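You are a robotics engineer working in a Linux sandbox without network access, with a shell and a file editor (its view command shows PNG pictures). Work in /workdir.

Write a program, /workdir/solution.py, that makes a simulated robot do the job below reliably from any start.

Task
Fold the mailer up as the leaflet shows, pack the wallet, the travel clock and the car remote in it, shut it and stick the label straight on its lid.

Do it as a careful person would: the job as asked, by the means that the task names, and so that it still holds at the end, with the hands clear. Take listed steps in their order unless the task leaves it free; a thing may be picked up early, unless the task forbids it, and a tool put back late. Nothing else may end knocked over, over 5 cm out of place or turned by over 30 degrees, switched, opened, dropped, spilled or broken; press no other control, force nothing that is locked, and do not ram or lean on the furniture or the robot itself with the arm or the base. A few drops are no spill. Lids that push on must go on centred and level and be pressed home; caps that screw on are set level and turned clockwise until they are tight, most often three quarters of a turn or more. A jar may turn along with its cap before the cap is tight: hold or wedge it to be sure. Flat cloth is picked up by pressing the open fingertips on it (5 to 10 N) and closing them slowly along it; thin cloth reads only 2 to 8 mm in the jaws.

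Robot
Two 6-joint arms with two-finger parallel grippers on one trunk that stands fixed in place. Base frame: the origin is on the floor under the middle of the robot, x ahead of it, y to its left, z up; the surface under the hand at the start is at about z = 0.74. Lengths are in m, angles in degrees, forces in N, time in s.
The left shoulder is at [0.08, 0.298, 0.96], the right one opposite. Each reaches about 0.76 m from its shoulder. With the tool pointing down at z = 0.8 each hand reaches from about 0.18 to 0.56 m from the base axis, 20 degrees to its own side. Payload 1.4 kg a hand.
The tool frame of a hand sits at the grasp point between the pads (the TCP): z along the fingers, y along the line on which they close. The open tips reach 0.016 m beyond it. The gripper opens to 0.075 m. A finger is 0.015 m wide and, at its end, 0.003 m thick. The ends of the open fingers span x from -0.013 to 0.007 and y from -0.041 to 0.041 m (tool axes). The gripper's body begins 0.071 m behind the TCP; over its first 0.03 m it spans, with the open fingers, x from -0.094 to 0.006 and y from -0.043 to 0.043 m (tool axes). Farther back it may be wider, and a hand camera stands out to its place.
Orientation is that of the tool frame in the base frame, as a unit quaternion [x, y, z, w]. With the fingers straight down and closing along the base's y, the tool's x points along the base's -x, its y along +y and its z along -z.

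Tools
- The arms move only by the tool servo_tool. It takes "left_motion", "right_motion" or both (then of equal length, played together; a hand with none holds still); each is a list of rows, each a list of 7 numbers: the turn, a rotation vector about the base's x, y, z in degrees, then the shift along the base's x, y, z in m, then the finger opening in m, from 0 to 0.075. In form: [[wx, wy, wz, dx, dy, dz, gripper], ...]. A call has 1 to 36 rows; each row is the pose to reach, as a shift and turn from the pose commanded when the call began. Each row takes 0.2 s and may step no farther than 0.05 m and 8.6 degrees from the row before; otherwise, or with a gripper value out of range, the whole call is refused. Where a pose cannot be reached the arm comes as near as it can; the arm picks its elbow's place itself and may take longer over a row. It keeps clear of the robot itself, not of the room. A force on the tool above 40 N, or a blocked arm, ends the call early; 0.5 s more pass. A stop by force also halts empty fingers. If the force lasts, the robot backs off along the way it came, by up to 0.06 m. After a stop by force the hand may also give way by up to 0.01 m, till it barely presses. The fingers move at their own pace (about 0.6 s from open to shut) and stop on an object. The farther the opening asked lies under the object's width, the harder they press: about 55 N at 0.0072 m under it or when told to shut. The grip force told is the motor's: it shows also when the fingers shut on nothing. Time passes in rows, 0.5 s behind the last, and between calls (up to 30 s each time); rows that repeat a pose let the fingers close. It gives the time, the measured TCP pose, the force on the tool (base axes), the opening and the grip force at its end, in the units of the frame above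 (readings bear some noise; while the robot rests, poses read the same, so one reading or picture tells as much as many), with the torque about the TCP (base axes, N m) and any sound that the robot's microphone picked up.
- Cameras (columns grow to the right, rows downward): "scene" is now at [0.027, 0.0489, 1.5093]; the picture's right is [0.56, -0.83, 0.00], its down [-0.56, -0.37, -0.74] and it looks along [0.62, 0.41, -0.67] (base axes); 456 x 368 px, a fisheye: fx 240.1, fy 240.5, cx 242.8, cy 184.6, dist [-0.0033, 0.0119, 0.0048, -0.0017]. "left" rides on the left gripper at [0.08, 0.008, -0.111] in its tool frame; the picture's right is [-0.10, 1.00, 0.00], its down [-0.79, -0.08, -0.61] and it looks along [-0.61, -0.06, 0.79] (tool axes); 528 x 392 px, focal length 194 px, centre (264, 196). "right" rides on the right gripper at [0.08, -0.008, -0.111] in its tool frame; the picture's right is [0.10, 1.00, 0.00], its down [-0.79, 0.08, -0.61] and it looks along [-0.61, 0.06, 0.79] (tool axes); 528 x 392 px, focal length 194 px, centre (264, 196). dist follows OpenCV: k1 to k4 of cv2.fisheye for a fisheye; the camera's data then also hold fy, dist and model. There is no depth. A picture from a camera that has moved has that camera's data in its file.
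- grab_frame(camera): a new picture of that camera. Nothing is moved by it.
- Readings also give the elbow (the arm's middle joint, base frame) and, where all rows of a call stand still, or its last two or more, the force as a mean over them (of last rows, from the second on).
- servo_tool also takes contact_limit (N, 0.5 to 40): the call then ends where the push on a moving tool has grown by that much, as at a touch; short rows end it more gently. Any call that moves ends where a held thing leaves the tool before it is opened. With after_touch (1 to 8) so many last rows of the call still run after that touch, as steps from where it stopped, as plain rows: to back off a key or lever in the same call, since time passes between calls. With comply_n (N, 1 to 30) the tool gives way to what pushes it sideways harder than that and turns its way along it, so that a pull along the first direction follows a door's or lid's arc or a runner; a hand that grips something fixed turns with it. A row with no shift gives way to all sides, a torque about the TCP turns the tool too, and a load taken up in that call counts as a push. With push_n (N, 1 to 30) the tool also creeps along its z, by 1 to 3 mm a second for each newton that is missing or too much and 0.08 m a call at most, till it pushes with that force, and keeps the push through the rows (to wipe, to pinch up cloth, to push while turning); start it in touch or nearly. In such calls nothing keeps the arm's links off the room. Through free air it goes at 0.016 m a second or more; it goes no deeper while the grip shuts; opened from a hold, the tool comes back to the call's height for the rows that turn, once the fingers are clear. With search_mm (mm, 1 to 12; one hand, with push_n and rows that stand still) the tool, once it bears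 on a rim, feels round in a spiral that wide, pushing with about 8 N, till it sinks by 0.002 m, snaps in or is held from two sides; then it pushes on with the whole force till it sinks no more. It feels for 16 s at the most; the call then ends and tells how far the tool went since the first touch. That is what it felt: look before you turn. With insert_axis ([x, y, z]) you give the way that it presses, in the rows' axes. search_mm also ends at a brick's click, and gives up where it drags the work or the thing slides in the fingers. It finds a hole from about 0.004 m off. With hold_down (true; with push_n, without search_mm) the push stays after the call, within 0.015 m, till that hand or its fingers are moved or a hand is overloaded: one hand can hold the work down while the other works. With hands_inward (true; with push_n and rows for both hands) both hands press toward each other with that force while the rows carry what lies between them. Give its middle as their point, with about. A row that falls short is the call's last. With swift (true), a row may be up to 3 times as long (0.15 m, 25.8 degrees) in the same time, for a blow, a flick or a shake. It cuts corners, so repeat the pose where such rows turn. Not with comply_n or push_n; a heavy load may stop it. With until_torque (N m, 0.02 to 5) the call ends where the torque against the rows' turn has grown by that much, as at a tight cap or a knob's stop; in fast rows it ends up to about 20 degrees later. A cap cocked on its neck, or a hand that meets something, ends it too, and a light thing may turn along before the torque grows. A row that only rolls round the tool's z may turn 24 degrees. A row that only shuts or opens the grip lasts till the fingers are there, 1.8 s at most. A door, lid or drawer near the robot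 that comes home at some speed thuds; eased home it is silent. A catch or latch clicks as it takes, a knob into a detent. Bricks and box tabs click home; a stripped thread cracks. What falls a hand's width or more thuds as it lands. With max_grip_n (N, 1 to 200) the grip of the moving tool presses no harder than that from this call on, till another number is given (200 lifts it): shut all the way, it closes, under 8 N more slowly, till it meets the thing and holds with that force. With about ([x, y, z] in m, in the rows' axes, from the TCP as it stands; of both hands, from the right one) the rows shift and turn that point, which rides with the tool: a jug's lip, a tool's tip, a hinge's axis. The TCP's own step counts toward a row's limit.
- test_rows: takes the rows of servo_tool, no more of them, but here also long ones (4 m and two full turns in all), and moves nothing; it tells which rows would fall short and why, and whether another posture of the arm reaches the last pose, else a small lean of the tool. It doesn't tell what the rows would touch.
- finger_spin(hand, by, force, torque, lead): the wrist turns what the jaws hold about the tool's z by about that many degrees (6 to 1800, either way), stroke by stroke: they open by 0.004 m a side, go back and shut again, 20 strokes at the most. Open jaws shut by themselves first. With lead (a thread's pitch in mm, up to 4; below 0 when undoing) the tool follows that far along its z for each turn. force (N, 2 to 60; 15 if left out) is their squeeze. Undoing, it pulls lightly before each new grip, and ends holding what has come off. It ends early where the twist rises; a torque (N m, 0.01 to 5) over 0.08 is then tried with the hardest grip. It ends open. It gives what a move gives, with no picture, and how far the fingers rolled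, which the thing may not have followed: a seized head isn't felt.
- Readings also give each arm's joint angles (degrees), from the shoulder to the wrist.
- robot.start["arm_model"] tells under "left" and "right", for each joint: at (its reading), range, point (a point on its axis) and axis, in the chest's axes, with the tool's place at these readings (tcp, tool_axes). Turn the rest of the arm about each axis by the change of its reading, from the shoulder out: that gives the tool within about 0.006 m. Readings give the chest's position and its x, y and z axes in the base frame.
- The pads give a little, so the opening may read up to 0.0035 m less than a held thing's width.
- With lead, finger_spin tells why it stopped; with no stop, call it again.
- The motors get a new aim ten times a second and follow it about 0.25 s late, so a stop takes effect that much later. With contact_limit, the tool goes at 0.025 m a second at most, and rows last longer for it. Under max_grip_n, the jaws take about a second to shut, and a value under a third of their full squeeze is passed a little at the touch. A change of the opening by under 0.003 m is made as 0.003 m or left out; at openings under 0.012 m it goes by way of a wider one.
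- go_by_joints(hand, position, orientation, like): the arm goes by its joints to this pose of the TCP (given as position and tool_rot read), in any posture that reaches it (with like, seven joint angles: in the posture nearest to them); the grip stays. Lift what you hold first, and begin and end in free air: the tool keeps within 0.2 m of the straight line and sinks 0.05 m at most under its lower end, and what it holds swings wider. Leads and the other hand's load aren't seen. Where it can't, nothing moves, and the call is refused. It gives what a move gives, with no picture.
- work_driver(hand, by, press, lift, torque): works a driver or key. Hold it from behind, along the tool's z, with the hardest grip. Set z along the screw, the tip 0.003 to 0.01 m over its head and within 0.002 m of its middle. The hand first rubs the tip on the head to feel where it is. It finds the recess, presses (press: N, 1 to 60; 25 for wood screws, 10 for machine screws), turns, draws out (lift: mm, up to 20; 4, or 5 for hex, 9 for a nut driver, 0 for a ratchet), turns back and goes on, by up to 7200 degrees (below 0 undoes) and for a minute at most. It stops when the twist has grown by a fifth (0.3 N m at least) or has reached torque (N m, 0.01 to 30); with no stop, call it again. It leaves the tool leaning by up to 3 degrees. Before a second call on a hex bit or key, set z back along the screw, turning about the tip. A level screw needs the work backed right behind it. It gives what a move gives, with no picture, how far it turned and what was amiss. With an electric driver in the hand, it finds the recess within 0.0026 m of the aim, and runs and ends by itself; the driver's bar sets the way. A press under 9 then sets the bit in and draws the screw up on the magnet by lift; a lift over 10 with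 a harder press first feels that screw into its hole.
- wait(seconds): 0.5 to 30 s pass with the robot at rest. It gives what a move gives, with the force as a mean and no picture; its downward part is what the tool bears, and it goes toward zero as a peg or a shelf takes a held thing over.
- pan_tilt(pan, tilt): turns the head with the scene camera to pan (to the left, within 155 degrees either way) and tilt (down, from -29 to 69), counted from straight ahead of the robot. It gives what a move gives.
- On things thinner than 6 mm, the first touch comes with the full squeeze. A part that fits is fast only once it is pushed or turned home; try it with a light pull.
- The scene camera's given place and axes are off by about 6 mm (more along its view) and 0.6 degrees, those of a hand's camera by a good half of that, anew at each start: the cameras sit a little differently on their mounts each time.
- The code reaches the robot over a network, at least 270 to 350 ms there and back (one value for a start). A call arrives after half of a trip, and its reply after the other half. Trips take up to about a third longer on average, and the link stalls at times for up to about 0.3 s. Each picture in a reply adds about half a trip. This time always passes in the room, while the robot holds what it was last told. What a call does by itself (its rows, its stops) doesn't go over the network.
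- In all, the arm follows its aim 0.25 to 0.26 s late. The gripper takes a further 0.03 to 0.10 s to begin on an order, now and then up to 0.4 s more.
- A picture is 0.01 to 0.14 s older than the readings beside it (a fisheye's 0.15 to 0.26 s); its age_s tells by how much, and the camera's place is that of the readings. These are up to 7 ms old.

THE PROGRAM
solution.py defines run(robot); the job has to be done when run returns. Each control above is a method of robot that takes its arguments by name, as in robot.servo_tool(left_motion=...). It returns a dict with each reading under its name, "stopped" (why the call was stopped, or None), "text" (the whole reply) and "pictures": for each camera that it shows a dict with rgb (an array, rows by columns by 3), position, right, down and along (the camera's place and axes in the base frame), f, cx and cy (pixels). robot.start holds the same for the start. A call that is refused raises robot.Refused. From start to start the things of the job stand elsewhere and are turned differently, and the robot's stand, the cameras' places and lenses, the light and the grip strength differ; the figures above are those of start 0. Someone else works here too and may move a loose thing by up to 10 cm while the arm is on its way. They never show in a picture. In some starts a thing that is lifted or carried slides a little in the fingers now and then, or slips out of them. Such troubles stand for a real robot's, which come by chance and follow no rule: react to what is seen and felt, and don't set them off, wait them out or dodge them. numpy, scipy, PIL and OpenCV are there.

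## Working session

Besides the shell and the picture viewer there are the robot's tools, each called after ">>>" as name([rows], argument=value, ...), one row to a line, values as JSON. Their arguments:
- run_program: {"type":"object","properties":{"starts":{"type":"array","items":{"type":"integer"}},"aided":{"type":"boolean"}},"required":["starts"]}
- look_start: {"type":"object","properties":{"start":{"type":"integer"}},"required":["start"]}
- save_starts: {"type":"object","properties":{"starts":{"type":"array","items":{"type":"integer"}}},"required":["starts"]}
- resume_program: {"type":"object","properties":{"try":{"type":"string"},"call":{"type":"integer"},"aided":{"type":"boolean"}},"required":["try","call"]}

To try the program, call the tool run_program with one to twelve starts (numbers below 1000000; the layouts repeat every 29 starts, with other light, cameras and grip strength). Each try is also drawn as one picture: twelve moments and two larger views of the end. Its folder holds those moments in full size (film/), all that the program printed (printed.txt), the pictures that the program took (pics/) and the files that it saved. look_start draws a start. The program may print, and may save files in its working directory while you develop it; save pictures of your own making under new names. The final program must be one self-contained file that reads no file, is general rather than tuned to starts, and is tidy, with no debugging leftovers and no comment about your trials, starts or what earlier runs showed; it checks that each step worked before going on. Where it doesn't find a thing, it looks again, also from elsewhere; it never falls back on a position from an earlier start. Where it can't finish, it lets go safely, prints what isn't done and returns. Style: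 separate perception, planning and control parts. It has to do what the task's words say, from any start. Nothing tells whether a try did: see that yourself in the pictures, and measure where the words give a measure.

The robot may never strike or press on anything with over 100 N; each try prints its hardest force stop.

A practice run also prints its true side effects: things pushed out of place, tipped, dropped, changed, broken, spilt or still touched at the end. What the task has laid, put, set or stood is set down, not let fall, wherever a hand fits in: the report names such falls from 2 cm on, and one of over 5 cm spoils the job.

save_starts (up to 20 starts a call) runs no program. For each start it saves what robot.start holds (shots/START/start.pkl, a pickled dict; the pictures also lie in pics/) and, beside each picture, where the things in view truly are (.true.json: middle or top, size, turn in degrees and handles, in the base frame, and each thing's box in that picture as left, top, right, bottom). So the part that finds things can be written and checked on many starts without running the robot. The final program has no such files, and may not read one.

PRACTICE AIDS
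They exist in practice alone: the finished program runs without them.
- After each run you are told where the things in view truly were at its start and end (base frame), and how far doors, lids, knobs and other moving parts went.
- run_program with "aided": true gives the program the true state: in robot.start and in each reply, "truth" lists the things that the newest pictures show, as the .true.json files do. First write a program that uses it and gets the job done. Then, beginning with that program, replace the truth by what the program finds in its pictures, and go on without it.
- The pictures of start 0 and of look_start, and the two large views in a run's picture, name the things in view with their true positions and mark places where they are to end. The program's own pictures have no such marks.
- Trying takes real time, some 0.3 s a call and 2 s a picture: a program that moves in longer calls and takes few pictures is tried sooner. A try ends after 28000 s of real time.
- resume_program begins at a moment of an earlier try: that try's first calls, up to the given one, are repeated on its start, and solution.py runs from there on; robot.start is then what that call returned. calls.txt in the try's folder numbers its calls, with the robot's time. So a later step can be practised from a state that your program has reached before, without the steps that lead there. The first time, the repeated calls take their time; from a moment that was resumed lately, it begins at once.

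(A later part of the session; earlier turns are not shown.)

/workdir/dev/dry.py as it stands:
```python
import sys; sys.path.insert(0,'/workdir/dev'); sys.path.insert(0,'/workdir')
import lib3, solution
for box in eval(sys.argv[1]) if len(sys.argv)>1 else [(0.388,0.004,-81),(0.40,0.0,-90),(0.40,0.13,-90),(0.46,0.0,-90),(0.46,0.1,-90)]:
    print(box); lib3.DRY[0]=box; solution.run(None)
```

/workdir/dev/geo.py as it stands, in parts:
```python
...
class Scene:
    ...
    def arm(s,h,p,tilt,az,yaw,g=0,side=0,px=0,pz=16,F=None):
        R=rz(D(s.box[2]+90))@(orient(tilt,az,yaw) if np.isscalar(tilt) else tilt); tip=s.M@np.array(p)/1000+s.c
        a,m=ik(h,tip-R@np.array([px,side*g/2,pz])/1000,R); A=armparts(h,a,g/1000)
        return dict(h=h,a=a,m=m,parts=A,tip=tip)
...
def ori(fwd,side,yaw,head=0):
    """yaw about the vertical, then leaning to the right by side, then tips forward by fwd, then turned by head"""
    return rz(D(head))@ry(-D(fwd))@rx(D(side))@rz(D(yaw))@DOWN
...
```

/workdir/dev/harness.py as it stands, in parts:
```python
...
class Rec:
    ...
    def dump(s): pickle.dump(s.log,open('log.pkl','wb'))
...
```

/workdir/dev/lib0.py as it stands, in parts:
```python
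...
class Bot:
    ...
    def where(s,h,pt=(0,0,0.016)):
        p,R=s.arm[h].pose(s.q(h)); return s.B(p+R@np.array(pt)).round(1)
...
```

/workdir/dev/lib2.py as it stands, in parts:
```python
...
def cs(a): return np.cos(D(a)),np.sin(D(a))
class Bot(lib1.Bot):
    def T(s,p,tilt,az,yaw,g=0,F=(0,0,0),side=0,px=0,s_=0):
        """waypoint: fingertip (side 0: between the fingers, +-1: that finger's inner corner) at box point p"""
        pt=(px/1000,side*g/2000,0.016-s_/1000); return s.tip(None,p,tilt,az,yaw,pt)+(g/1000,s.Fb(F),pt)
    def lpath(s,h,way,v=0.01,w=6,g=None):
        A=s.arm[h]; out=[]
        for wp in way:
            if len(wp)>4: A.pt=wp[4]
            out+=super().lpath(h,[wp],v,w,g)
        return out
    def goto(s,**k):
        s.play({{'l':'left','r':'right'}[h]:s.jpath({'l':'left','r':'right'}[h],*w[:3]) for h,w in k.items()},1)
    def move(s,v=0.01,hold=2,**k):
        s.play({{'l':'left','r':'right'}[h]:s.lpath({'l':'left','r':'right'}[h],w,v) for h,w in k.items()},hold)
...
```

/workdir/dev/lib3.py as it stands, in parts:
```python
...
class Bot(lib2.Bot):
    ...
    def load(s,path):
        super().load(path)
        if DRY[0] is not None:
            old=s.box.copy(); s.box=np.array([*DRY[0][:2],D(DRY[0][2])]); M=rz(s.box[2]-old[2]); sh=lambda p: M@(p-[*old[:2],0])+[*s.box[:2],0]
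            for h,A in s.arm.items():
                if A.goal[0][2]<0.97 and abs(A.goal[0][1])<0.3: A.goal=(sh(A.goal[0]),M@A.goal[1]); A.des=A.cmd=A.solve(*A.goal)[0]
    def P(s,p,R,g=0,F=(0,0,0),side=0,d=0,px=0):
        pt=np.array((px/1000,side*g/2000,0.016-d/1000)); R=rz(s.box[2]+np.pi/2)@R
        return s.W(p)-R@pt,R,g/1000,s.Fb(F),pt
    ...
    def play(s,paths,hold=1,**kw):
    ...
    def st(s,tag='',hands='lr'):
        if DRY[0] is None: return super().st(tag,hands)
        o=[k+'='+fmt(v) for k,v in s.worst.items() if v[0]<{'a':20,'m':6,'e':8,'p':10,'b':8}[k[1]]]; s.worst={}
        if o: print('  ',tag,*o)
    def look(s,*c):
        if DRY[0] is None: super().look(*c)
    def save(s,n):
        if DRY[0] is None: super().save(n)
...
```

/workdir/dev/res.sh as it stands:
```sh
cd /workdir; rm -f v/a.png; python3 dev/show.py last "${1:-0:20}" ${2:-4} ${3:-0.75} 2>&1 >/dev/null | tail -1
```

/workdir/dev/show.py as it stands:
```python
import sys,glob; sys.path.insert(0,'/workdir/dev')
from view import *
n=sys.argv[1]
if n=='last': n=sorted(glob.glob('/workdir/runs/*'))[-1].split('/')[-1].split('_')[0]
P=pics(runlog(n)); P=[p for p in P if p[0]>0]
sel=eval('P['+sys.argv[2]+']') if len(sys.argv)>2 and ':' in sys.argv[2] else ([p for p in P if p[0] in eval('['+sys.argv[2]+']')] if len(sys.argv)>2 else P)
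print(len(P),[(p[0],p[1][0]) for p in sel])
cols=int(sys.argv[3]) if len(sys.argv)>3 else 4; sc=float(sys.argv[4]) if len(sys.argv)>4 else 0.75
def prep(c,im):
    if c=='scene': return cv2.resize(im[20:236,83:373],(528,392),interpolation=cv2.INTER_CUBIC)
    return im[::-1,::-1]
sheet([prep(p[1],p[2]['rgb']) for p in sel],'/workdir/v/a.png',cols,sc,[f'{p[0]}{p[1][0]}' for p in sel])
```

>>> resume_program(try="005_start11", call=25, aided=true)

```text
start 11: the program ran to its end; ended at 98 s after 18 calls; force stops 0; side effects: post box back is still touched; picture: runs/025_start11/film.png
truly, at the start (base frame, m): mailer middle [0.388, 0.004, 0.741], turned -81.0 degrees; wallet middle [0.401, 0.49, 0.748], turned 153.0 degrees; mailer inside top [0.392, 0.005, 0.743], turned -81.0 degrees; travel clock middle [0.325, 0.33, 0.748], turned 50.0 degrees; car remote middle [0.535, -0.195, 0.748], turned 34.0 degrees; label middle [0.376, -0.354, 0.815], turned -106.0 degrees; mailer left inner wall middle [0.355, 0.213, 0.741], turned to -0.0 degrees (shut 90.0, open 0.0); mailer left wall top middle [0.361, 0.175, 0.741], turned to -0.0 degrees (shut 90.0, open 0.0); mailer left outer wall middle [0.367, 0.137, 0.741], turned to -0.0 degrees (shut 90.0, open 0.0); label feeder middle [0.422, -0.367, 0.777], turned -106.0 degrees; mailer left back ear middle [0.451, 0.133, 0.741], turned to 0.0 degrees (shut 90.0, open 0.0); mailer left front ear middle [0.288, 0.107, 0.741], turned to -0.0 degrees (shut 90.0, open 0.0); mailer left lid wing middle [0.534, 0.142, 0.741], turned to 0.0 degrees (shut 90.0, open 0.0); mailer back wall middle [0.471, 0.018, 0.741], turned to -0.0 degrees (shut 90.0, open 0.0); mailer front wall middle [0.305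, -0.009, 0.741], turned to 0.0 degrees (shut 90.0, open 0.0); mailer lid middle [0.553, 0.031, 0.741], turned to -0.0 degrees (shut 90.0, open 0.0)
truly, at the end (base frame, m): mailer middle [0.388, 0.004, 0.742], turned -81.0 degrees; wallet middle [0.401, 0.49, 0.748], turned 153.0 degrees; mailer inside top [0.392, 0.005, 0.743], turned -81.0 degrees; travel clock middle [0.325, 0.33, 0.748], turned 50.0 degrees; mailer back wall middle [0.471, 0.018, 0.741], turned to 0.0 degrees (shut 90.0, open 0.0); mailer lid middle [0.553, 0.031, 0.742], turned to 0.1 degrees (shut 90.0, open 0.0); mailer right lid wing middle [0.57, -0.081, 0.742], turned to 0.1 degrees (shut 90.0, open 0.0); mailer left back ear middle [0.451, 0.132, 0.742], turned to 0.1 degrees (shut 90.0, open 0.0); mailer left lid wing middle [0.534, 0.142, 0.742], turned to 0.0 degrees (shut 90.0, open 0.0); mailer tuck flap middle [0.631, 0.043, 0.742], turned to -0.0 degrees (shut 90.0, open 0.0); mailer right outer wall middle [0.409, -0.128, 0.742], turned to 0.0 degrees (shut 90.0, open 0.0); mailer left outer wall middle [0.367, 0.137, 0.742], turned to 0.0 degrees (shut 90.0, open 0.0); mailer front wall middle [0.305, -0.009, 0.742], turned to -0.1 degrees (shut 90.0, open 0.0); mailer right front ear middle [0.324, -0.124, 0.742], turned to 0.0 degrees (shut 90.0, open 0.0); mailer left wall top middle [0.361, 0.175, 0.742], turned to 0.0 degrees (shut 90.0, open 0.0); mailer left front ear middle [0.288, 0.106, 0.742], turned to 0.0 degrees (shut 90.0, open 0.0)
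truly, parts that move: mailer left inner wall turns from 90 (shut) to 0 (open) degrees: -0 at the start, -0 to -0 on the way, -0 at the end; mailer left wall top turns from 90 (shut) to 0 (open) degrees: -0 at the start, -0 to -0 on the way, 0 at the end; mailer left outer wall turns from 90 (shut) to 0 (open) degrees: -0 at the start, -0 to -0 on the way, 0 at the end; mailer left back ear turns from 90 (shut) to 0 (open) degrees: 0 at the start, 0 to 0.1 on the way, 0.1 at the end; mailer left front ear turns from 90 (shut) to 0 (open) degrees: -0 at the start, -0 to -0 on the way, 0 at the end; mailer left lid wing turns from 90 (shut) to 0 (open) degrees: 0 at the start, 0 to 0 on the way, 0 at the end; mailer back wall turns from 90 (shut) to 0 (open) degrees: -0 at the start, -0 to -0 on the way, 0 at the end; mailer front wall turns from 90 (shut) to 0 (open) degrees: 0 at the start, -0.1 to 0 on the way, -0.1 at the end
down l [11 94 -2] [-2 -1 23] r [  35 -128    1] [ 0 -1  2]  [0 0 2] 0 0
on l [12 89 -4] [-2  2 24] r [  34 -116    2] [ 0 -7  2]  [0 0 2] 0 0
15 l [12 89 -4] [-3  2 24] r [ 28 -72  66] [0 0 0]  [0 0 2] 0 0
25 l [12 89 -4] [-2  1 24] r [ 33 -67  90] [-1  1 -1]  [0 0 2] 0 0
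38 l [13 89 -4] [-2  1 23] r [ 42 -54 115] [ 0 -1 -1]  [0 0 2] 0 0
off l [13 93 -2] [-2 -3 23] r [  33 -128   70] [-1  2 -2]  [0 0 2] 0 0
under l [13 93 -2] [-2 -3 23] r [  40 -114   51] [ 1 -1  0]  [0 0 2] 0 0
40 l [13 94 -1] [-3 -3 23] r [ 43 -72 118] [ 0 -1 -1]  [0 0 2] 0 0
60 l [13 94 -1] [-2 -3 23] r [ 49 -26 155] [ 1 -2 -1]  [0 0 2] 0 0
75 l [13 94 -1] [-3 -2 23] r [ 52  13 170] [ 0 -3 -1]  [0 0 2] 0 0
off l [13 94 -1] [-2 -2 23] r [ 49 -40 147] [-1  3  0]  [0 0 2] 0 0
CHECKPOINT prised 43
```

```bash
cd /workdir; sh dev/res.sh 0:6 3 0.8
```

```text
(no output)
```

View /workdir/v/a.png

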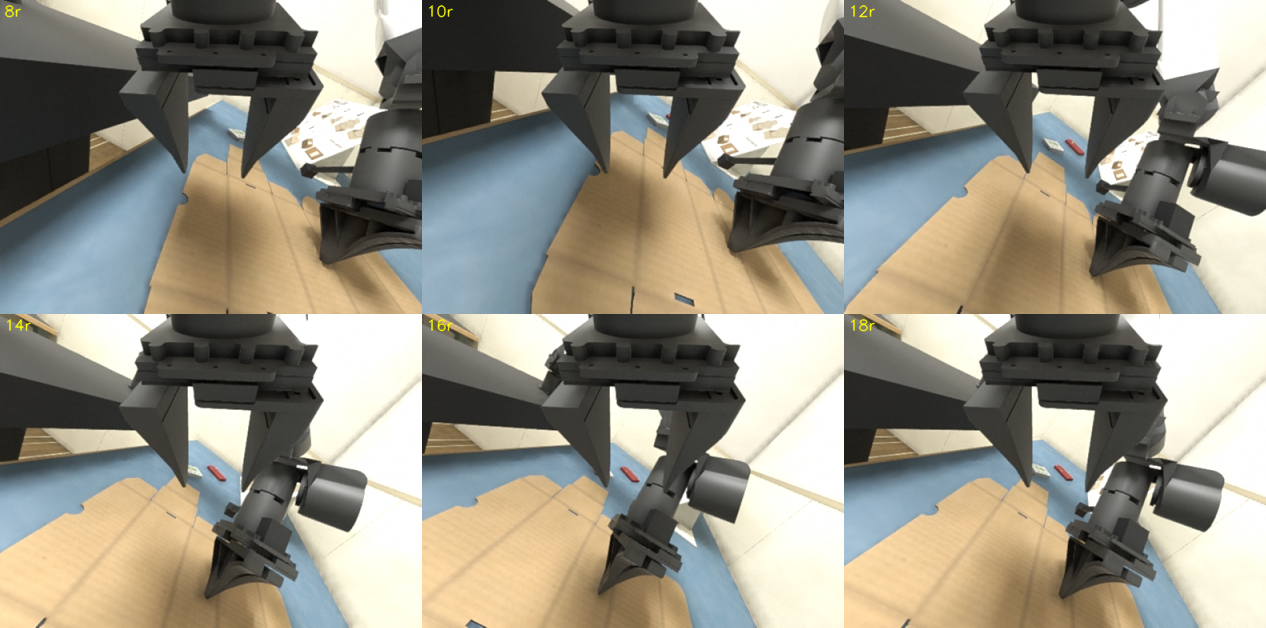

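```bash
cd /workdir; cat > solution.py <<'E'
import sys; sys.path.insert(0,'/workdir/dev')
from lib3 import *
def run(robot):
    b=Bot(robot); b.load('/workdir/runs/005_start11/cal.pkl'); P=b.P
    try:
        H=lambda z,F=(0,0,0): P([0,95,z],ori(3,-38,-90),0,F,px=5)
        b.goto(l=H(60),r=P([40,-130,90],ori(12,0,90),50))
        b.move(l=[H(3),H(3,[0,0,-22]),H(3,[0,-2,-22])])
        for t,sd,N in [(0,0,7),(6,0,7),(12,0,7),(20,0,7),(28,0,7),(6,8,7),(12,8,7),(12,4,7),(12,-4,7),(6,20,7),(-4,0,7),(6,0,5),(12,0,5),(6,0,4)]:
            Q=lambda y,z,F=(0,0,0): P([40,y,z],ori(t,sd,90),50,F,1,0,5*np.sign(sd))
            def A(a,n=N,r=169.7):
                c,s=cs(a); f=min(1.7,a*0.12)
                return Q(49-r*c,0.5+r*s,(0,n*c+f*s,f*c-n*s))
            b.move(r=[Q(-127,10),Q(-127,1),Q(-127,1,(0,0,-1.5))],hold=0)
            b.move(0.003,r=[Q(-123,0,(0,2,-1.5)),Q(-120,0,(0,4,-3)),Q(-120,0,(0,N,-3))]+[A(a) for a in np.linspace(0,14,4)]); a=b.ang().get('bw',0) if robot else 0
            if robot: b.last=b.r.wait(seconds=4)
            b.st(f'{t} {sd} {N} first {a:.0f}','r')
            b.move(0.008,r=[A(7),A(2),Q(-122,6),Q(-130,10)],hold=0)
    finally: b.r.dump()
E
time python3 dev/dry.py "[(0.388,0.004,-81)]"
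```

```text
(0.388, 0.004, -81)
   0 0 7 first 0 aa=15:j4/j5
   6 0 7 first 0 aa=17:fore/j5
   28 0 7 first 0 rp=6:motor
   6 8 7 first 0 rp=10:motor
   -4 0 7 first 0 aa=7:fore/j5
   6 0 5 first 0 aa=7:j4/j5
real	0m1.569s
user	0m1.628s
sys	0m0.060s
```

>>> resume_program(try="005_start11", call=25, aided=true)

```text
start 11: the program crashed; ended at 221 s after 44 calls; force stops 0; side effects: post box front is still touched; post box back is still touched; picture: runs/026_start11/film.png
truly, at the start (base frame, m): mailer middle [0.388, 0.004, 0.741], turned -81.0 degrees; wallet middle [0.401, 0.49, 0.748], turned 153.0 degrees; mailer inside top [0.392, 0.005, 0.743], turned -81.0 degrees; travel clock middle [0.325, 0.33, 0.748], turned 50.0 degrees; car remote middle [0.535, -0.195, 0.748], turned 34.0 degrees; label middle [0.376, -0.354, 0.815], turned -106.0 degrees; mailer left inner wall middle [0.355, 0.213, 0.741], turned to -0.0 degrees (shut 90.0, open 0.0); mailer left wall top middle [0.361, 0.175, 0.741], turned to -0.0 degrees (shut 90.0, open 0.0); mailer left outer wall middle [0.367, 0.137, 0.741], turned to -0.0 degrees (shut 90.0, open 0.0); label feeder middle [0.422, -0.367, 0.777], turned -106.0 degrees; mailer left back ear middle [0.451, 0.133, 0.741], turned to 0.0 degrees (shut 90.0, open 0.0); mailer left front ear middle [0.288, 0.107, 0.741], turned to -0.0 degrees (shut 90.0, open 0.0); mailer left lid wing middle [0.534, 0.142, 0.741], turned to 0.0 degrees (shut 90.0, open 0.0); mailer back wall middle [0.471, 0.018, 0.741], turned to -0.0 degrees (shut 90.0, open 0.0); mailer front wall middle [0.305, -0.009, 0.741], turned to 0.0 degrees (shut 90.0, open 0.0); mailer lid middle [0.553, 0.031, 0.741], turned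 to -0.0 degrees (shut 90.0, open 0.0)
truly, at the end (base frame, m): mailer middle [0.39, 0.003, 0.741], turned -80.0 degrees; wallet middle [0.401, 0.49, 0.748], turned 153.0 degrees; mailer inside top [0.394, 0.004, 0.743], turned -80.0 degrees; travel clock middle [0.325, 0.33, 0.748], turned 50.0 degrees; mailer back wall middle [0.473, 0.017, 0.741], turned to -0.0 degrees (shut 90.0, open 0.0); mailer front wall middle [0.307, -0.011, 0.741], turned to -0.0 degrees (shut 90.0, open 0.0); mailer lid middle [0.555, 0.031, 0.742], turned to 0.1 degrees (shut 90.0, open 0.0); mailer right front ear middle [0.327, -0.126, 0.742], turned to 0.0 degrees (shut 90.0, open 0.0); mailer left back ear middle [0.452, 0.132, 0.742], turned to 0.1 degrees (shut 90.0, open 0.0); mailer right outer wall middle [0.412, -0.129, 0.742], turned to 0.6 degrees (shut 90.0, open 0.0); mailer right back ear middle [0.491, -0.098, 0.742], turned to 0.1 degrees (shut 90.0, open 0.0); mailer left lid wing middle [0.535, 0.142, 0.742], turned to 0.1 degrees (shut 90.0, open 0.0); mailer right lid wing middle [0.573, -0.08, 0.742], turned to 0.0 degrees (shut 90.0, open 0.0); mailer left front ear middle [0.288, 0.104, 0.742], turned to 0.0 degrees (shut 90.0, open 0.0); mailer tuck flap middle [0.633, 0.044, 0.742], turned to -0.0 degrees (shut 90.0, open 0.0); mailer left outer wall middle [0.367, 0.135, 0.742], turned to 0.6 degrees (shut 90.0, open 0.0)
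truly, parts that move: mailer left inner wall turns from 90 (shut) to 0 (open) degrees: -0 at the start, -0 to -0 on the way, -0 at the end; mailer left wall top turns from 90 (shut) to 0 (open) degrees: -0 at the start, -0 to -0 on the way, -0 at the end; mailer left outer wall turns from 90 (shut) to 0 (open) degrees: -0 at the start, -0 to 0.6 on the way, 0.6 at the end; mailer left back ear turns from 90 (shut) to 0 (open) degrees: 0 at the start, 0 to 0.1 on the way, 0.1 at the end; mailer left front ear turns from 90 (shut) to 0 (open) degrees: -0 at the start, -0 to -0 on the way, 0 at the end; mailer left lid wing turns from 90 (shut) to 0 (open) degrees: 0 at the start, 0 to 0.1 on the way, 0.1 at the end; mailer back wall turns from 90 (shut) to 0 (open) degrees: -0 at the start, -0 to 12.7 on the way, -0 at the end; mailer front wall turns from 90 (shut) to 0 (open) degrees: 0 at the start, 0 to 6.4 on the way, -0 at the end
0 0 7 first -0 r [ 32 -72  49] [ 0  0 -1]  [0 0 2] 0 0
6 0 7 first 12 r [  42 -110   45] [-1 -5 -1] bw=12 fw=6 row=2 [ 0  1 12] 0 12
12 0 7 first 12 r [  41 -110   44] [-1 -6 -1] bw=12 fw=6 row=2 [ 0  1 12] 0 12
20 0 7 first 13 r [  40 -110   46] [ 0 -5 -1] bw=13 fw=6 row=2 [ 0  2 12] 0 13
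28 0 7 first 12 r [  40 -110   45] [ 0 -5 -1] bw=12 fw=6 row=2 [ 0  2 12] 0 12
6 8 7 first 13 r [  43 -108   44] [ 0 -5 -1] bw=13 fw=6 row=2 [ 0  2 12] 0 13
12 8 7 first 12 r [  42 -109   44] [ 0 -6 -1] bw=12 fw=6 row=2 [ 0  2 12] 0 12
12 4 7 first 12 r [  41 -109   44] [-1 -6 -1] bw=12 fw=6 row=2 [ 0  2 12] 0 12
12 -4 7 first 13 r [  40 -108   45] [-1 -5 -1] bw=13 fw=6 row=2 [ 0  2 12] 1 13
6 20 7 first 12 r [  44 -108   44] [ 0 -5 -1] bw=12 fw=6 row=2 [ 2  3 12] 1 12
NOTE right hand out of reach, approached as far as the arm can row 5 (row 5: the arm would meet the other arm; short by 0.005 m and 1.0 degrees)
Traceback (most recent call last):
  File "solution.py", line 15, in run
    b.move(0.003,r=[Q(-123,0,(0,2,-1.5)),Q(-120,0,(0,4,-3)),Q(-120,0,(0,N,-3))]+[A(a) for a in np.linspace(0,14,4)]); a=b.ang().get('bw',0) if robot else 0
    ~~~~~~^^^^^^^^^^^^^^^^^^^^^^^^^^^^^^^^^^^^^^^^^^^^^^^^^^^^^^^^^^^^^^^^^^^^^^^^^^^^^^^^^^^^^^^^^^^^^^^^^^^^^^^^^^
  File "/workdir/dev/lib2.py", line 25, in move
    s.play({{'l':'left','r':'right'}[h]:s.lpath({'l':'left','r':'right'}[h],w,v) for h,w in k.items()},hold)
    ~~~~~~^^^^^^^^^^^^^^^^^^^^^^^^^^^^^^^^^^^^^^^^^^^^^^^^^^^^^^^^^^^^^^^^^^^^^^^^^^^^^^^^^^^^^^^^^^^^^^^^^^
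  File "/workdir/dev/lib3.py", line 23, in play
    if DRY[0] is None: return super().play(paths,hold,**kw)
                              ~~~~~~~~~~~~^^^^^^^^^^^^^^^^^
  File "/workdir/dev/lib1.py", line 15, in play
    return super().play(out,hold,**kw)
           ~~~~~~~~~~~~^^^^^^^^^^^^^^^
  File "/workdir/dev/lib0.py", line 62, in play
    if 'out of reach' in k: raise RuntimeError(k)
                            ^^^^^^^^^^^^^^^^^^^^^
RuntimeError: right hand out of reach, approached as far as the arm can
```

```bash
cd /workdir; cat > solution.py <<'E'
import sys; sys.path.insert(0,'/workdir/dev')
from lib3 import *
def run(robot):
    b=Bot(robot); b.load('/workdir/runs/005_start11/cal.pkl'); P=b.P
    try:
        H=lambda z,F=(0,0,0): P([5,95,z],ori(6,-38,-90),0,F,px=5)
        Q=lambda y,z,F=(0,0,0),t=18,sd=14,x=38,d=0: P([x,y,z],ori(t,sd,90),40,F,1,d,5)
        def A(a,n=7,r=169.7):
            c,s=cs(a); f=min(1.7,a*0.12)*n/7
            return Q(49-r*c,0.5+r*s,(0,n*c+f*s,f*c-n*s))
        def U(a,d=18,r=169.7):
            c,s=cs(a); I=lambda v: np.interp(a,[20,35,50,75],v)
            return Q(49-r*c,0.5+r*s,(0,1.6*s,1.6*c) if r<170 else (0,0,0),28,I([14,22,32,35]),I([40,45,50,50]),d)
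        b.goto(l=H(60),r=Q(-130,90))
        b.move(l=[H(3),H(3,[0,0,-22]),H(3,[0,-2,-22])],r=[Q(-127,10),Q(-127,1),Q(-127,1,(0,0,-1.5))]); b.st('down')
        b.move(0.003,r=[Q(-123,0,(0,2,-1.5)),Q(-120,0,(0,4,-3)),Q(-120,0,(0,7,-3))]); b.st('on')
        for a0,a1 in ((0,15),(15,25),(25,38)):
            b.move(0.005,r=[A(a) for a in np.linspace(a0,a1,4)]); b.st(a1)
        b.move(0.008,r=[A(30,6),A(24,3),A(22,0),A(22,0,190)],l=[H(3,[0,0,-20])]); b.st('off'); b.look('r')
        b.move(0.008,r=[U(17,18,195),U(17,18,171)]); b.st('under'); b.look('r')
        for a0,a1 in ((20,40),(40,60),(60,75)):
            b.move(0.01,r=[U(a) for a in np.linspace(a0,a1,4)]); b.st(a1); b.look('r')
        b.move(0.008,r=[U(65),U(55)]); b.look('r'); b.st('off'); b.save('prised')
    finally: b.r.dump()
E
time python3 dev/dry.py
```

```text
(0.388, 0.004, -81)
   under rp=6:rail
(0.4, 0.0, -90)
(0.4, 0.13, -90)
(0.46, 0.0, -90)
(0.46, 0.1, -90)
   38 aa=20:fore/f-
real	0m1.845s
user	0m1.870s
sys	0m0.075s
```

>>> resume_program(try="005_start11", call=25, aided=true)

```text
start 11: the program ran to its end; ended at 98 s after 18 calls; force stops 0; side effects: post box back is still touched; picture: runs/027_start11/film.png
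truly, at the start (base frame, m): mailer middle [0.388, 0.004, 0.741], turned -81.0 degrees; wallet middle [0.401, 0.49, 0.748], turned 153.0 degrees; mailer inside top [0.392, 0.005, 0.743], turned -81.0 degrees; travel clock middle [0.325, 0.33, 0.748], turned 50.0 degrees; car remote middle [0.535, -0.195, 0.748], turned 34.0 degrees; label middle [0.376, -0.354, 0.815], turned -106.0 degrees; mailer left inner wall middle [0.355, 0.213, 0.741], turned to -0.0 degrees (shut 90.0, open 0.0); mailer left wall top middle [0.361, 0.175, 0.741], turned to -0.0 degrees (shut 90.0, open 0.0); mailer left outer wall middle [0.367, 0.137, 0.741], turned to -0.0 degrees (shut 90.0, open 0.0); label feeder middle [0.422, -0.367, 0.777], turned -106.0 degrees; mailer left back ear middle [0.451, 0.133, 0.741], turned to 0.0 degrees (shut 90.0, open 0.0); mailer left front ear middle [0.288, 0.107, 0.741], turned to -0.0 degrees (shut 90.0, open 0.0); mailer left lid wing middle [0.534, 0.142, 0.741], turned to 0.0 degrees (shut 90.0, open 0.0); mailer back wall middle [0.471, 0.018, 0.741], turned to -0.0 degrees (shut 90.0, open 0.0); mailer front wall middle [0.305, -0.009, 0.741], turned to 0.0 degrees (shut 90.0, open 0.0); mailer lid middle [0.553, 0.031, 0.741], turned to -0.0 degrees (shut 90.0, open 0.0)
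truly, at the end (base frame, m): mailer middle [0.388, 0.004, 0.742], turned -81.0 degrees; wallet middle [0.401, 0.49, 0.748], turned 153.0 degrees; mailer inside top [0.392, 0.005, 0.743], turned -81.0 degrees; travel clock middle [0.325, 0.33, 0.748], turned 50.0 degrees; mailer back wall middle [0.472, 0.018, 0.741], turned to 0.1 degrees (shut 90.0, open 0.0); mailer lid middle [0.553, 0.031, 0.742], turned to 0.0 degrees (shut 90.0, open 0.0); mailer left back ear middle [0.452, 0.132, 0.742], turned to 0.0 degrees (shut 90.0, open 0.0); mailer left lid wing middle [0.534, 0.142, 0.742], turned to 0.0 degrees (shut 90.0, open 0.0); mailer right lid wing middle [0.57, -0.081, 0.742], turned to 0.0 degrees (shut 90.0, open 0.0); mailer tuck flap middle [0.632, 0.043, 0.742], turned to -0.0 degrees (shut 90.0, open 0.0); mailer left outer wall middle [0.367, 0.137, 0.742], turned to 0.1 degrees (shut 90.0, open 0.0); mailer right outer wall middle [0.409, -0.128, 0.742], turned to 0.1 degrees (shut 90.0, open 0.0); mailer front wall middle [0.305, -0.009, 0.742], turned to 0.3 degrees (shut 90.0, open 0.0); mailer right front ear middle [0.324, -0.124, 0.742], turned to -0.0 degrees (shut 90.0, open 0.0); mailer left wall top middle [0.361, 0.175, 0.742], turned to -0.0 degrees (shut 90.0, open 0.0); mailer left front ear middle [0.288, 0.106, 0.742], turned to -0.0 degrees (shut 90.0, open 0.0)
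truly, parts that move: mailer left inner wall turns from 90 (shut) to 0 (open) degrees: -0 at the start, -0 to -0 on the way, -0 at the end; mailer left wall top turns from 90 (shut) to 0 (open) degrees: -0 at the start, -0 to -0 on the way, -0 at the end; mailer left outer wall turns from 90 (shut) to 0 (open) degrees: -0 at the start, -0 to 0.1 on the way, 0.1 at the end; mailer left back ear turns from 90 (shut) to 0 (open) degrees: 0 at the start, 0 to 0 on the way, 0 at the end; mailer left front ear turns from 90 (shut) to 0 (open) degrees: -0 at the start, -0 to -0 on the way, -0 at the end; mailer left lid wing turns from 90 (shut) to 0 (open) degrees: 0 at the start, 0 to 0 on the way, 0 at the end; mailer back wall turns from 90 (shut) to 0 (open) degrees: -0 at the start, -0 to 0.1 on the way, 0.1 at the end; mailer front wall turns from 90 (shut) to 0 (open) degrees: 0 at the start, 0 to 0.3 on the way, 0.3 at the end
down l [ 0 84 -6] [-3  0 26] r [  40 -128    1] [ 0 -1  3]  [0 0 2] 0 0
on l [ 1 84 -6] [-2 -1 26] r [  42 -116    2] [ 1 -6  1]  [0 0 2] 0 0
15 l [ 1 84 -6] [-3 -1 26] r [ 32 -77  62] [ 0  0 -2]  [0 0 2] 0 0
25 l [ 1 84 -6] [-3 -1 26] r [ 35 -69  88] [-1  0 -1]  [0 0 2] 0 0
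38 l [ 1 84 -6] [-3 -1 26] r [ 38 -56 116] [ 1 -2  0]  [0 0 2] 0 0
off l [ 3 87 -2] [-4 -3 24] r [  39 -128   71] [-2  2 -1]  [0 0 2] 0 0
under l [ 3 87 -2] [-4 -3 24] r [  39 -115   51] [ 1 -1  1]  [0 0 2] 0 0
40 l [ 3 87 -2] [-3 -3 24] r [ 44 -72 117] [-1  0 -2]  [0 0 2] 0 0
60 l [ 3 87 -2] [-4 -3 25] r [ 49 -27 155] [ 1 -2  0]  [0 0 2] 0 0
75 l [ 3 87 -2] [-4 -3 24] r [ 51  15 171] [ 1 -3  0]  [0 0 2] 0 0
off l [ 3 87 -2] [-4 -3 24] r [ 50 -40 146] [-1  3  0]  [0 0 2] 0 0
CHECKPOINT prised 43
```

```bash
cd /workdir; cat > solution.py <<'E'
import sys; sys.path.insert(0,'/workdir/dev')
from lib3 import *
def run(robot):
    b=Bot(robot); b.load('/workdir/runs/005_start11/cal.pkl'); P=b.P
    try:
        H=lambda z,F=(0,0,0): P([5,95,z],ori(6,-38,-90),0,F,px=5)
        b.goto(l=H(60),r=P([40,-130,90],ori(12,0,90),50))
        b.move(l=[H(3),H(3,[0,0,-22]),H(3,[0,-2,-22])])
        for t,sd,N,pause,v in [(t,sd,7,p,v) for t,sd in ((18,14),(12,8),(18,0),(10,14)) for p,v in ((0,3),(1,3),(0,5),(0,8))]:
            Q=lambda y,z,F=(0,0,0): P([38,y,z],ori(t,sd,90),40,F,1,0,5*np.sign(sd))
            def A(a,n=N,r=169.7):
                c,s=cs(a); f=min(1.7,a*0.12)
                return Q(49-r*c,0.5+r*s,(0,n*c+f*s,f*c-n*s))
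            b.move(r=[Q(-127,10),Q(-127,1),Q(-127,1,(0,0,-1.5))],hold=0)
            w=b.lpath('right',[Q(-123,0,(0,2,-1.5)),Q(-120,0,(0,4,-3)),Q(-120,0,(0,N,-3))],0.003)
            if pause: b.play({'right':w},2); w=[]
            b.play({'right':w+b.lpath('right',[A(a) for a in np.linspace(0,14,4)],v/1000)},2)
            b.st(f'{t} {sd} {N} p{pause} v{v}','r')
            b.move(0.008,r=[A(7),A(2),Q(-122,6),Q(-130,10)],hold=0)
    finally: b.r.dump()
E
time python3 dev/dry.py "[(0.388,0.004,-81)]"
```

```text
(0.388, 0.004, -81)
real	0m1.776s
user	0m1.802s
sys	0m0.079s
```

>>> resume_program(try="005_start11", call=25, aided=true)

```text
start 11: the program ran to its end; ended at 220 s after 54 calls; force stops 0; side effects: post box back is still touched; picture: runs/028_start11/film.png
truly, at the start (base frame, m): mailer middle [0.388, 0.004, 0.741], turned -81.0 degrees; wallet middle [0.401, 0.49, 0.748], turned 153.0 degrees; mailer inside top [0.392, 0.005, 0.743], turned -81.0 degrees; travel clock middle [0.325, 0.33, 0.748], turned 50.0 degrees; car remote middle [0.535, -0.195, 0.748], turned 34.0 degrees; label middle [0.376, -0.354, 0.815], turned -106.0 degrees; mailer left inner wall middle [0.355, 0.213, 0.741], turned to -0.0 degrees (shut 90.0, open 0.0); mailer left wall top middle [0.361, 0.175, 0.741], turned to -0.0 degrees (shut 90.0, open 0.0); mailer left outer wall middle [0.367, 0.137, 0.741], turned to -0.0 degrees (shut 90.0, open 0.0); label feeder middle [0.422, -0.367, 0.777], turned -106.0 degrees; mailer left back ear middle [0.451, 0.133, 0.741], turned to 0.0 degrees (shut 90.0, open 0.0); mailer left front ear middle [0.288, 0.107, 0.741], turned to -0.0 degrees (shut 90.0, open 0.0); mailer left lid wing middle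 [0.534, 0.142, 0.741], turned to 0.0 degrees (shut 90.0, open 0.0); mailer back wall middle [0.471, 0.018, 0.741], turned to -0.0 degrees (shut 90.0, open 0.0); mailer front wall middle [0.305, -0.009, 0.741], turned to 0.0 degrees (shut 90.0, open 0.0); mailer lid middle [0.553, 0.031, 0.741], turned to -0.0 degrees (shut 90.0, open 0.0)
truly, at the end (base frame, m): mailer middle [0.39, 0.003, 0.742], turned -80.0 degrees; wallet middle [0.401, 0.49, 0.748], turned 153.0 degrees; mailer inside top [0.394, 0.003, 0.743], turned -80.0 degrees; travel clock middle [0.325, 0.33, 0.748], turned 50.0 degrees; car remote middle [0.535, -0.195, 0.748], turned 34.0 degrees; mailer back wall middle [0.473, 0.017, 0.741], turned to 0.0 degrees (shut 90.0, open 0.0); mailer front wall middle [0.307, -0.012, 0.742], turned to 1.1 degrees (shut 90.0, open 0.0); mailer lid middle [0.555, 0.031, 0.742], turned to 0.1 degrees (shut 90.0, open 0.0); mailer right front ear middle [0.328, -0.126, 0.742], turned to -0.1 degrees (shut 90.0, open 0.0); mailer left back ear middle [0.451, 0.132, 0.742], turned to 0.1 degrees (shut 90.0, open 0.0); mailer right back ear middle [0.491, -0.098, 0.742], turned to 0.1 degrees (shut 90.0, open 0.0); mailer left lid wing middle [0.534, 0.142, 0.742], turned to 0.1 degrees (shut 90.0, open 0.0); mailer right lid wing middle [0.573, -0.08, 0.742], turned to 0.1 degrees (shut 90.0, open 0.0); mailer right outer wall middle [0.412, -0.129, 0.742], turned to 0.6 degrees (shut 90.0, open 0.0); mailer tuck flap middle [0.633, 0.045, 0.742], turned to -0.0 degrees (shut 90.0, open 0.0); mailer left front ear middle [0.288, 0.103, 0.742], turned to -0.1 degrees (shut 90.0, open 0.0)
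truly, parts that move: mailer left inner wall turns from 90 (shut) to 0 (open) degrees: -0 at the start, -0 to -0 on the way, -0 at the end; mailer left wall top turns from 90 (shut) to 0 (open) degrees: -0 at the start, -0 to -0 on the way, -0 at the end; mailer left outer wall turns from 90 (shut) to 0 (open) degrees: -0 at the start, -0 to -0 on the way, 0 at the end; mailer left back ear turns from 90 (shut) to 0 (open) degrees: 0 at the start, 0 to 0.1 on the way, 0.1 at the end; mailer left front ear turns from 90 (shut) to 0 (open) degrees: -0 at the start, -0.1 to -0 on the way, -0.1 at the end; mailer left lid wing turns from 90 (shut) to 0 (open) degrees: 0 at the start, 0 to 0.1 on the way, 0.1 at the end; mailer back wall turns from 90 (shut) to 0 (open) degrees: -0 at the start, -0 to 12.7 on the way, 0 at the end; mailer front wall turns from 90 (shut) to 0 (open) degrees: 0 at the start, -0.2 to 6.4 on the way, 1.1 at the end
18 14 7 p0 v3 r [ 31 -76  62] [-1  1 -1]  [0 0 2] 0 0
18 14 7 p1 v3 r [ 31 -74  62] [-1  0 -1]  [0 0 2] 0 0
18 14 7 p0 v5 r [ 31 -77  62] [-1  2 -1]  [0 0 2] 0 0
18 14 7 p0 v8 r [ 32 -80  60] [-1 -2 -2]  [0 0 2] 0 0
12 8 7 p0 v3 r [  40 -110   44] [ 0 -6 -2] bw=12 fw=6 row=2 [ 0  1 12] 0 12
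12 8 7 p1 v3 r [  40 -109   45] [-1 -6 -2] bw=12 fw=6 row=2 [ 0  2 12] 0 12
12 8 7 p0 v5 r [  39 -109   45] [ 0 -6 -2] bw=12 fw=6 row=2 [ 0  2 12] 0 12
12 8 7 p0 v8 r [  40 -109   45] [-1 -5 -2] bw=12 fw=6 row=2 [ 0  2 12] 0 13
18 0 7 p0 v3 r [ 33 -83  54] [ 0 -2 -2]  [1 1 2] 1 0
18 0 7 p1 v3 r [ 33 -82  54] [-1 -1 -2]  [1 1 2] 1 0
18 0 7 p0 v5 r [  40 -109   45] [ 0 -5 -2] bw=12 fw=6 row=2 [ 1  2 12] 1 12
18 0 7 p0 v8 r [  38 -109   43] [-1 -5 -3] bw=12 fw=6 row=2 [ 1  2 12] 1 12
10 14 7 p0 v3 r [  42 -108   45] [-1 -6 -2] bw=13 fw=6 row=2 [ 1  2 12] 1 13
10 14 7 p1 v3 r [  40 -108   45] [ 0 -5 -2] bw=13 fw=6 row=2 [ 2  3 12] 1 13
10 14 7 p0 v5 r [  42 -108   45] [-1 -5 -2] bw=13 fw=6 row=2 [ 2  3 12] 1 13
10 14 7 p0 v8 r [  41 -108   46] [ 0 -5 -3] bw=13 fw=6 row=2 [ 2  3 12] 1 13
```

```bash
cd /workdir; cp runs/027_start11/solution.py solution.py; sed -i 's/t=18,sd=14/t=9,sd=16/' solution.py; python3 dev/dry.py
```

```text
(0.388, 0.004, -81)
   under rp=6:rail
(0.4, 0.0, -90)
(0.4, 0.13, -90)
   15 aa=20:rail/f-
   38 aa=15:fore/j5
   off aa=19:fore/j5
(0.46, 0.0, -90)
(0.46, 0.1, -90)
   38 aa=16:fore/f-
   off aa=19:fore/f-
```

>>> resume_program(try="005_start11", call=25, aided=true)

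```text
start 11: the program ran to its end; ended at 98 s after 18 calls; force stops 0; side effects: post box back is still touched; picture: runs/029_start11/film.png
truly, at the start (base frame, m): mailer middle [0.388, 0.004, 0.741], turned -81.0 degrees; wallet middle [0.401, 0.49, 0.748], turned 153.0 degrees; mailer inside top [0.392, 0.005, 0.743], turned -81.0 degrees; travel clock middle [0.325, 0.33, 0.748], turned 50.0 degrees; car remote middle [0.535, -0.195, 0.748], turned 34.0 degrees; label middle [0.376, -0.354, 0.815], turned -106.0 degrees; mailer left inner wall middle [0.355, 0.213, 0.741], turned to -0.0 degrees (shut 90.0, open 0.0); mailer left wall top middle [0.361, 0.175, 0.741], turned to -0.0 degrees (shut 90.0, open 0.0); mailer left outer wall middle [0.367, 0.137, 0.741], turned to -0.0 degrees (shut 90.0, open 0.0); label feeder middle [0.422, -0.367, 0.777], turned -106.0 degrees; mailer left back ear middle [0.451, 0.133, 0.741], turned to 0.0 degrees (shut 90.0, open 0.0); mailer left front ear middle [0.288, 0.107, 0.741], turned to -0.0 degrees (shut 90.0, open 0.0); mailer left lid wing middle [0.534, 0.142, 0.741], turned to 0.0 degrees (shut 90.0, open 0.0); mailer back wall middle [0.471, 0.018, 0.741], turned to -0.0 degrees (shut 90.0, open 0.0); mailer front wall middle [0.305, -0.009, 0.741], turned to 0.0 degrees (shut 90.0, open 0.0); mailer lid middle [0.553, 0.031, 0.741], turned to -0.0 degrees (shut 90.0, open 0.0)
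truly, at the end (base frame, m): mailer middle [0.388, 0.004, 0.742], turned -81.0 degrees; wallet middle [0.401, 0.49, 0.748], turned 153.0 degrees; mailer inside top [0.392, 0.005, 0.743], turned -81.0 degrees; travel clock middle [0.325, 0.33, 0.748], turned 50.0 degrees; mailer back wall middle [0.472, 0.018, 0.741], turned to 0.2 degrees (shut 90.0, open 0.0); mailer lid middle [0.553, 0.031, 0.742], turned to 0.0 degrees (shut 90.0, open 0.0); mailer left back ear middle [0.451, 0.132, 0.742], turned to 0.0 degrees (shut 90.0, open 0.0); mailer left lid wing middle [0.534, 0.142, 0.742], turned to 0.0 degrees (shut 90.0, open 0.0); mailer right lid wing middle [0.57, -0.081, 0.742], turned to 0.0 degrees (shut 90.0, open 0.0); mailer tuck flap middle [0.632, 0.043, 0.742], turned to -0.0 degrees (shut 90.0, open 0.0); mailer left outer wall middle [0.367, 0.137, 0.742], turned to 0.1 degrees (shut 90.0, open 0.0); mailer right outer wall middle [0.409, -0.128, 0.742], turned to 0.1 degrees (shut 90.0, open 0.0); mailer front wall middle [0.305, -0.009, 0.742], turned to -0.2 degrees (shut 90.0, open 0.0); mailer right front ear middle [0.324, -0.124, 0.742], turned to -0.0 degrees (shut 90.0, open 0.0); mailer left wall top middle [0.361, 0.175, 0.742], turned to -0.0 degrees (shut 90.0, open 0.0); mailer left front ear middle [0.288, 0.106, 0.742], turned to -0.0 degrees (shut 90.0, open 0.0)
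truly, parts that move: mailer left inner wall turns from 90 (shut) to 0 (open) degrees: -0 at the start, -0 to -0 on the way, -0 at the end; mailer left wall top turns from 90 (shut) to 0 (open) degrees: -0 at the start, -0 to -0 on the way, -0 at the end; mailer left outer wall turns from 90 (shut) to 0 (open) degrees: -0 at the start, -0 to 0.1 on the way, 0.1 at the end; mailer left back ear turns from 90 (shut) to 0 (open) degrees: 0 at the start, 0 to 0 on the way, 0 at the end; mailer left front ear turns from 90 (shut) to 0 (open) degrees: -0 at the start, -0 to -0 on the way, -0 at the end; mailer left lid wing turns from 90 (shut) to 0 (open) degrees: 0 at the start, 0 to 0 on the way, 0 at the end; mailer back wall turns from 90 (shut) to 0 (open) degrees: -0 at the start, -0 to 0.2 on the way, 0.2 at the end; mailer front wall turns from 90 (shut) to 0 (open) degrees: 0 at the start, -0.2 to 0 on the way, -0.2 at the end
down l [ 1 84 -6] [-3  0 26] r [  40 -129    1] [0 0 3]  [0 0 2] 0 0
on l [ 1 84 -6] [-3 -1 26] r [  40 -116    1] [ 0 -7  2]  [0 0 2] 0 0
15 l [ 1 84 -6] [-3 -1 26] r [ 33 -77  56] [-1 -1 -2]  [0 0 2] 0 0
25 l [ 1 84 -6] [-3 -1 26] r [ 34 -63  86] [-1  0 -2]  [0 0 2] 0 0
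38 l [ 1 84 -6] [-3 -1 26] r [ 38 -50 111] [ 2 -2  0]  [0 0 2] 0 0
off l [ 3 87 -2] [-3 -2 24] r [  39 -128   71] [-1  2 -1]  [0 0 2] 0 0
under l [ 3 87 -2] [-3 -2 24] r [  40 -115   51] [ 1 -2  1]  [0 0 2] 0 0
40 l [ 3 87 -2] [-3 -2 23] r [ 44 -71 118] [ 0 -1 -2]  [0 0 2] 0 0
60 l [ 3 87 -2] [-3 -2 24] r [ 48 -27 155] [ 1 -3 -1]  [0 0 2] 0 0
75 l [ 3 87 -2] [-3 -2 23] r [ 51  15 171] [ 1 -3  0]  [0 0 2] 0 0
off l [ 3 87 -2] [-3 -2 24] r [ 49 -40 147] [-1  4  0]  [0 0 2] 0 0
CHECKPOINT prised 43
```

```bash
cd /workdir; cat > solution.py <<'E'
import sys; sys.path.insert(0,'/workdir/dev')
from lib3 import *
def run(robot):
    b=Bot(robot); b.load('/workdir/runs/005_start11/cal.pkl'); P=b.P
    try:
        H=lambda z,F=(0,0,0): P([5,95,z],ori(6,-38,-90),0,F,px=5)
        b.goto(l=H(60),r=P([40,-130,90],ori(12,0,90),50))
        b.move(l=[H(3),H(3,[0,0,-22]),H(3,[0,-2,-22])])
        for t,sd,N in [(9,16,7),(18,14,7)]:
            Q=lambda y,z,F=(0,0,0): P([38,y,z],ori(t,sd,90),40,F,1,0,5*np.sign(sd))
            def A(a,n=N,r=169.7):
                c,s=cs(a); f=min(1.7,a*0.12)
                return Q(49-r*c,0.5+r*s,(0,n*c+f*s,f*c-n*s))
            b.move(r=[Q(-127,10),Q(-127,1),Q(-127,1,(0,0,-1.5))],hold=0)
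            b.move(0.003,r=[Q(-123,0,(0,2,-1.5)),Q(-120,0,(0,4,-3)),Q(-120,0,(0,N,-3))]); b.look('r')
            for a in (0,1,2,4,6,8,10,12,14,16):
                b.move(0.005,r=[A(a)],hold=1); print(a,b.where('right',b.arm['right'].pt),(rz(b.box[2]).T@b.last['right_contact_force']).round(1),b.ang().get('bw'),b.ang().get('fw'))
                if a in (4,10): b.look('r')
            b.move(0.008,r=[A(7),A(2),Q(-122,6),Q(-130,10)],hold=0)
    finally: b.r.dump()
E
```

```text
(no output)
```

>>> resume_program(try="005_start11", call=25, aided=true)

```text
start 11: the program ran to its end; ended at 112 s after 34 calls; force stops 0; side effects: post box back is still touched; picture: runs/030_start11/film.png
truly, at the start (base frame, m): mailer middle [0.388, 0.004, 0.741], turned -81.0 degrees; wallet middle [0.401, 0.49, 0.748], turned 153.0 degrees; mailer inside top [0.392, 0.005, 0.743], turned -81.0 degrees; travel clock middle [0.325, 0.33, 0.748], turned 50.0 degrees; car remote middle [0.535, -0.195, 0.748], turned 34.0 degrees; label middle [0.376, -0.354, 0.815], turned -106.0 degrees; mailer left inner wall middle [0.355, 0.213, 0.741], turned to -0.0 degrees (shut 90.0, open 0.0); mailer left wall top middle [0.361, 0.175, 0.741], turned to -0.0 degrees (shut 90.0, open 0.0); mailer left outer wall middle [0.367, 0.137, 0.741], turned to -0.0 degrees (shut 90.0, open 0.0); label feeder middle [0.422, -0.367, 0.777], turned -106.0 degrees; mailer left back ear middle [0.451, 0.133, 0.741], turned to 0.0 degrees (shut 90.0, open 0.0); mailer left front ear middle [0.288, 0.107, 0.741], turned to -0.0 degrees (shut 90.0, open 0.0); mailer left lid wing middle [0.534, 0.142, 0.741], turned to 0.0 degrees (shut 90.0, open 0.0); mailer back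 wall middle [0.471, 0.018, 0.741], turned to -0.0 degrees (shut 90.0, open 0.0); mailer front wall middle [0.305, -0.009, 0.741], turned to 0.0 degrees (shut 90.0, open 0.0); mailer lid middle [0.553, 0.031, 0.741], turned to -0.0 degrees (shut 90.0, open 0.0)
truly, at the end (base frame, m): mailer middle [0.388, 0.004, 0.742], turned -81.0 degrees; wallet middle [0.401, 0.49, 0.748], turned 153.0 degrees; mailer inside top [0.392, 0.005, 0.743], turned -81.0 degrees; travel clock middle [0.325, 0.33, 0.748], turned 50.0 degrees; car remote middle [0.535, -0.195, 0.748], turned 34.0 degrees; mailer back wall middle [0.472, 0.018, 0.741], turned to 0.1 degrees (shut 90.0, open 0.0); mailer front wall middle [0.305, -0.009, 0.742], turned to 0.5 degrees (shut 90.0, open 0.0); mailer lid middle [0.553, 0.031, 0.742], turned to 0.0 degrees (shut 90.0, open 0.0); mailer right front ear middle [0.325, -0.124, 0.742], turned to -0.0 degrees (shut 90.0, open 0.0); mailer left back ear middle [0.451, 0.132, 0.742], turned to 0.0 degrees (shut 90.0, open 0.0); mailer right back ear middle [0.488, -0.098, 0.742], turned to 0.1 degrees (shut 90.0, open 0.0); mailer left lid wing middle [0.534, 0.142, 0.742], turned to 0.0 degrees (shut 90.0, open 0.0); mailer right lid wing middle [0.57, -0.081, 0.742], turned to 0.0 degrees (shut 90.0, open 0.0); mailer right outer wall middle [0.409, -0.128, 0.742], turned to 0.1 degrees (shut 90.0, open 0.0); mailer tuck flap middle [0.632, 0.043, 0.742], turned to -0.0 degrees (shut 90.0, open 0.0); mailer left outer wall middle [0.367, 0.137, 0.742], turned to 0.1 degrees (shut 90.0, open 0.0)
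truly, parts that move: mailer left inner wall turns from 90 (shut) to 0 (open) degrees: -0 at the start, -0 to -0 on the way, -0 at the end; mailer left wall top turns from 90 (shut) to 0 (open) degrees: -0 at the start, -0 to -0 on the way, -0 at the end; mailer left outer wall turns from 90 (shut) to 0 (open) degrees: -0 at the start, -0 to 0.1 on the way, 0.1 at the end; mailer left back ear turns from 90 (shut) to 0 (open) degrees: 0 at the start, 0 to 0 on the way, 0 at the end; mailer left front ear turns from 90 (shut) to 0 (open) degrees: -0 at the start, -0 to -0 on the way, -0 at the end; mailer left lid wing turns from 90 (shut) to 0 (open) degrees: 0 at the start, 0 to 0 on the way, 0 at the end; mailer back wall turns from 90 (shut) to 0 (open) degrees: -0 at the start, -0 to 11.7 on the way, 0.1 at the end; mailer front wall turns from 90 (shut) to 0 (open) degrees: 0 at the start, -0.3 to 5.8 on the way, 0.5 at the end
0 [  40.6 -115.     2.2] [ 0.4 -4.7 -1.6] 0.1 -0.0
1 [  40.6 -115.     7. ] [-2.4 -2.2 -1.7] 1.6 0.2
2 [  40.9 -114.8    8.7] [-0.5 -5.5 -2.5] 2.1 0.6
4 [  41.2 -114.6   14.3] [-0.6 -5.7 -0.9] 3.6 1.5
6 [  40.9 -114.    20.3] [-0.4 -5.8 -1.8] 5.3 2.4
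8 [  41.  -113.2   26.8] [-0.1 -5.  -1.6] 7.2 3.4
10 [  41.3 -112.5   32.1] [ 1.4 -8.8 -1.7] 8.7 4.2
12 [  41.2 -111.3   37.7] [-0.8 -5.2 -1.5] 10.2 5.1
14 [  41.2 -109.8   43.2] [-0.4 -4.2 -1.6] 11.7 5.8
16 [ 31.9 -72.7  62.9] [-1.3  1.7 -0.9] 0.2 -0.3
0 [  40.5 -115.2    3.7] [-1.1 -3.5 -0.2] 0.5 -0.3
1 [  40.8 -115.3    5.9] [-0.5 -4.2 -1.8] 1.1 0.1
2 [  40.7 -115.2    8.6] [-0.3 -3.4 -3.8] 1.8 0.5
4 [  40.7 -115.1   15. ] [-0.3 -4.9 -1.8] 3.6 1.5
6 [  41.2 -114.2   21.2] [ 0.  -5.4 -0.1] 5.3 2.5
8 [  41.1 -113.6   26.3] [-0.5 -5.2 -1.7] 6.8 3.3
10 [ 30.4 -81.5  48.3] [-1.   0.7  0.4] 0.1 0.5
12 [ 29.2 -77.4  55.7] [-0.2 -0.1 -1. ] 0.1 0.5
14 [ 30.2 -75.7  61.7] [ 0.8 -0.2 -1. ] 0.1 0.5
16 [ 30.4 -75.1  67.8] [-0.6 -0.  -0.4] 0.1 0.5
```

```bash
cd /workdir; cp runs/029_start11/solution.py solution.py; python3 - <<'E'
s=open('solution.py').read()
s=s.replace("def A(a,n=7,","def A(a,n=10.5,").replace("*n/7","*n/10.5").replace("Q(-120,0,(0,7,-3))]","Q(-120,0,(0,10.5,-3))],l=[H(3,[0,-2,-22]),H(3,[0,-5,-22])]").replace("A(30,6),A(24,3)","A(30,9),A(24,6)").replace("t=9,sd=16,x=38","t=10,sd=16,x=38").replace("ori(6,-38,-90)","ori(6,-40,-90)")
open('solution.py','w').write(s)
E
python3 dev/dry.py
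```

```text
(0.388, 0.004, -81)
   under rp=6:rail
(0.4, 0.0, -90)
(0.4, 0.13, -90)
   on aa=8:rail/f-
   15 aa=8:rail/f-
   38 aa=18:fore/j5
(0.46, 0.0, -90)
(0.46, 0.1, -90)
   on aa=17:rail/f-
```

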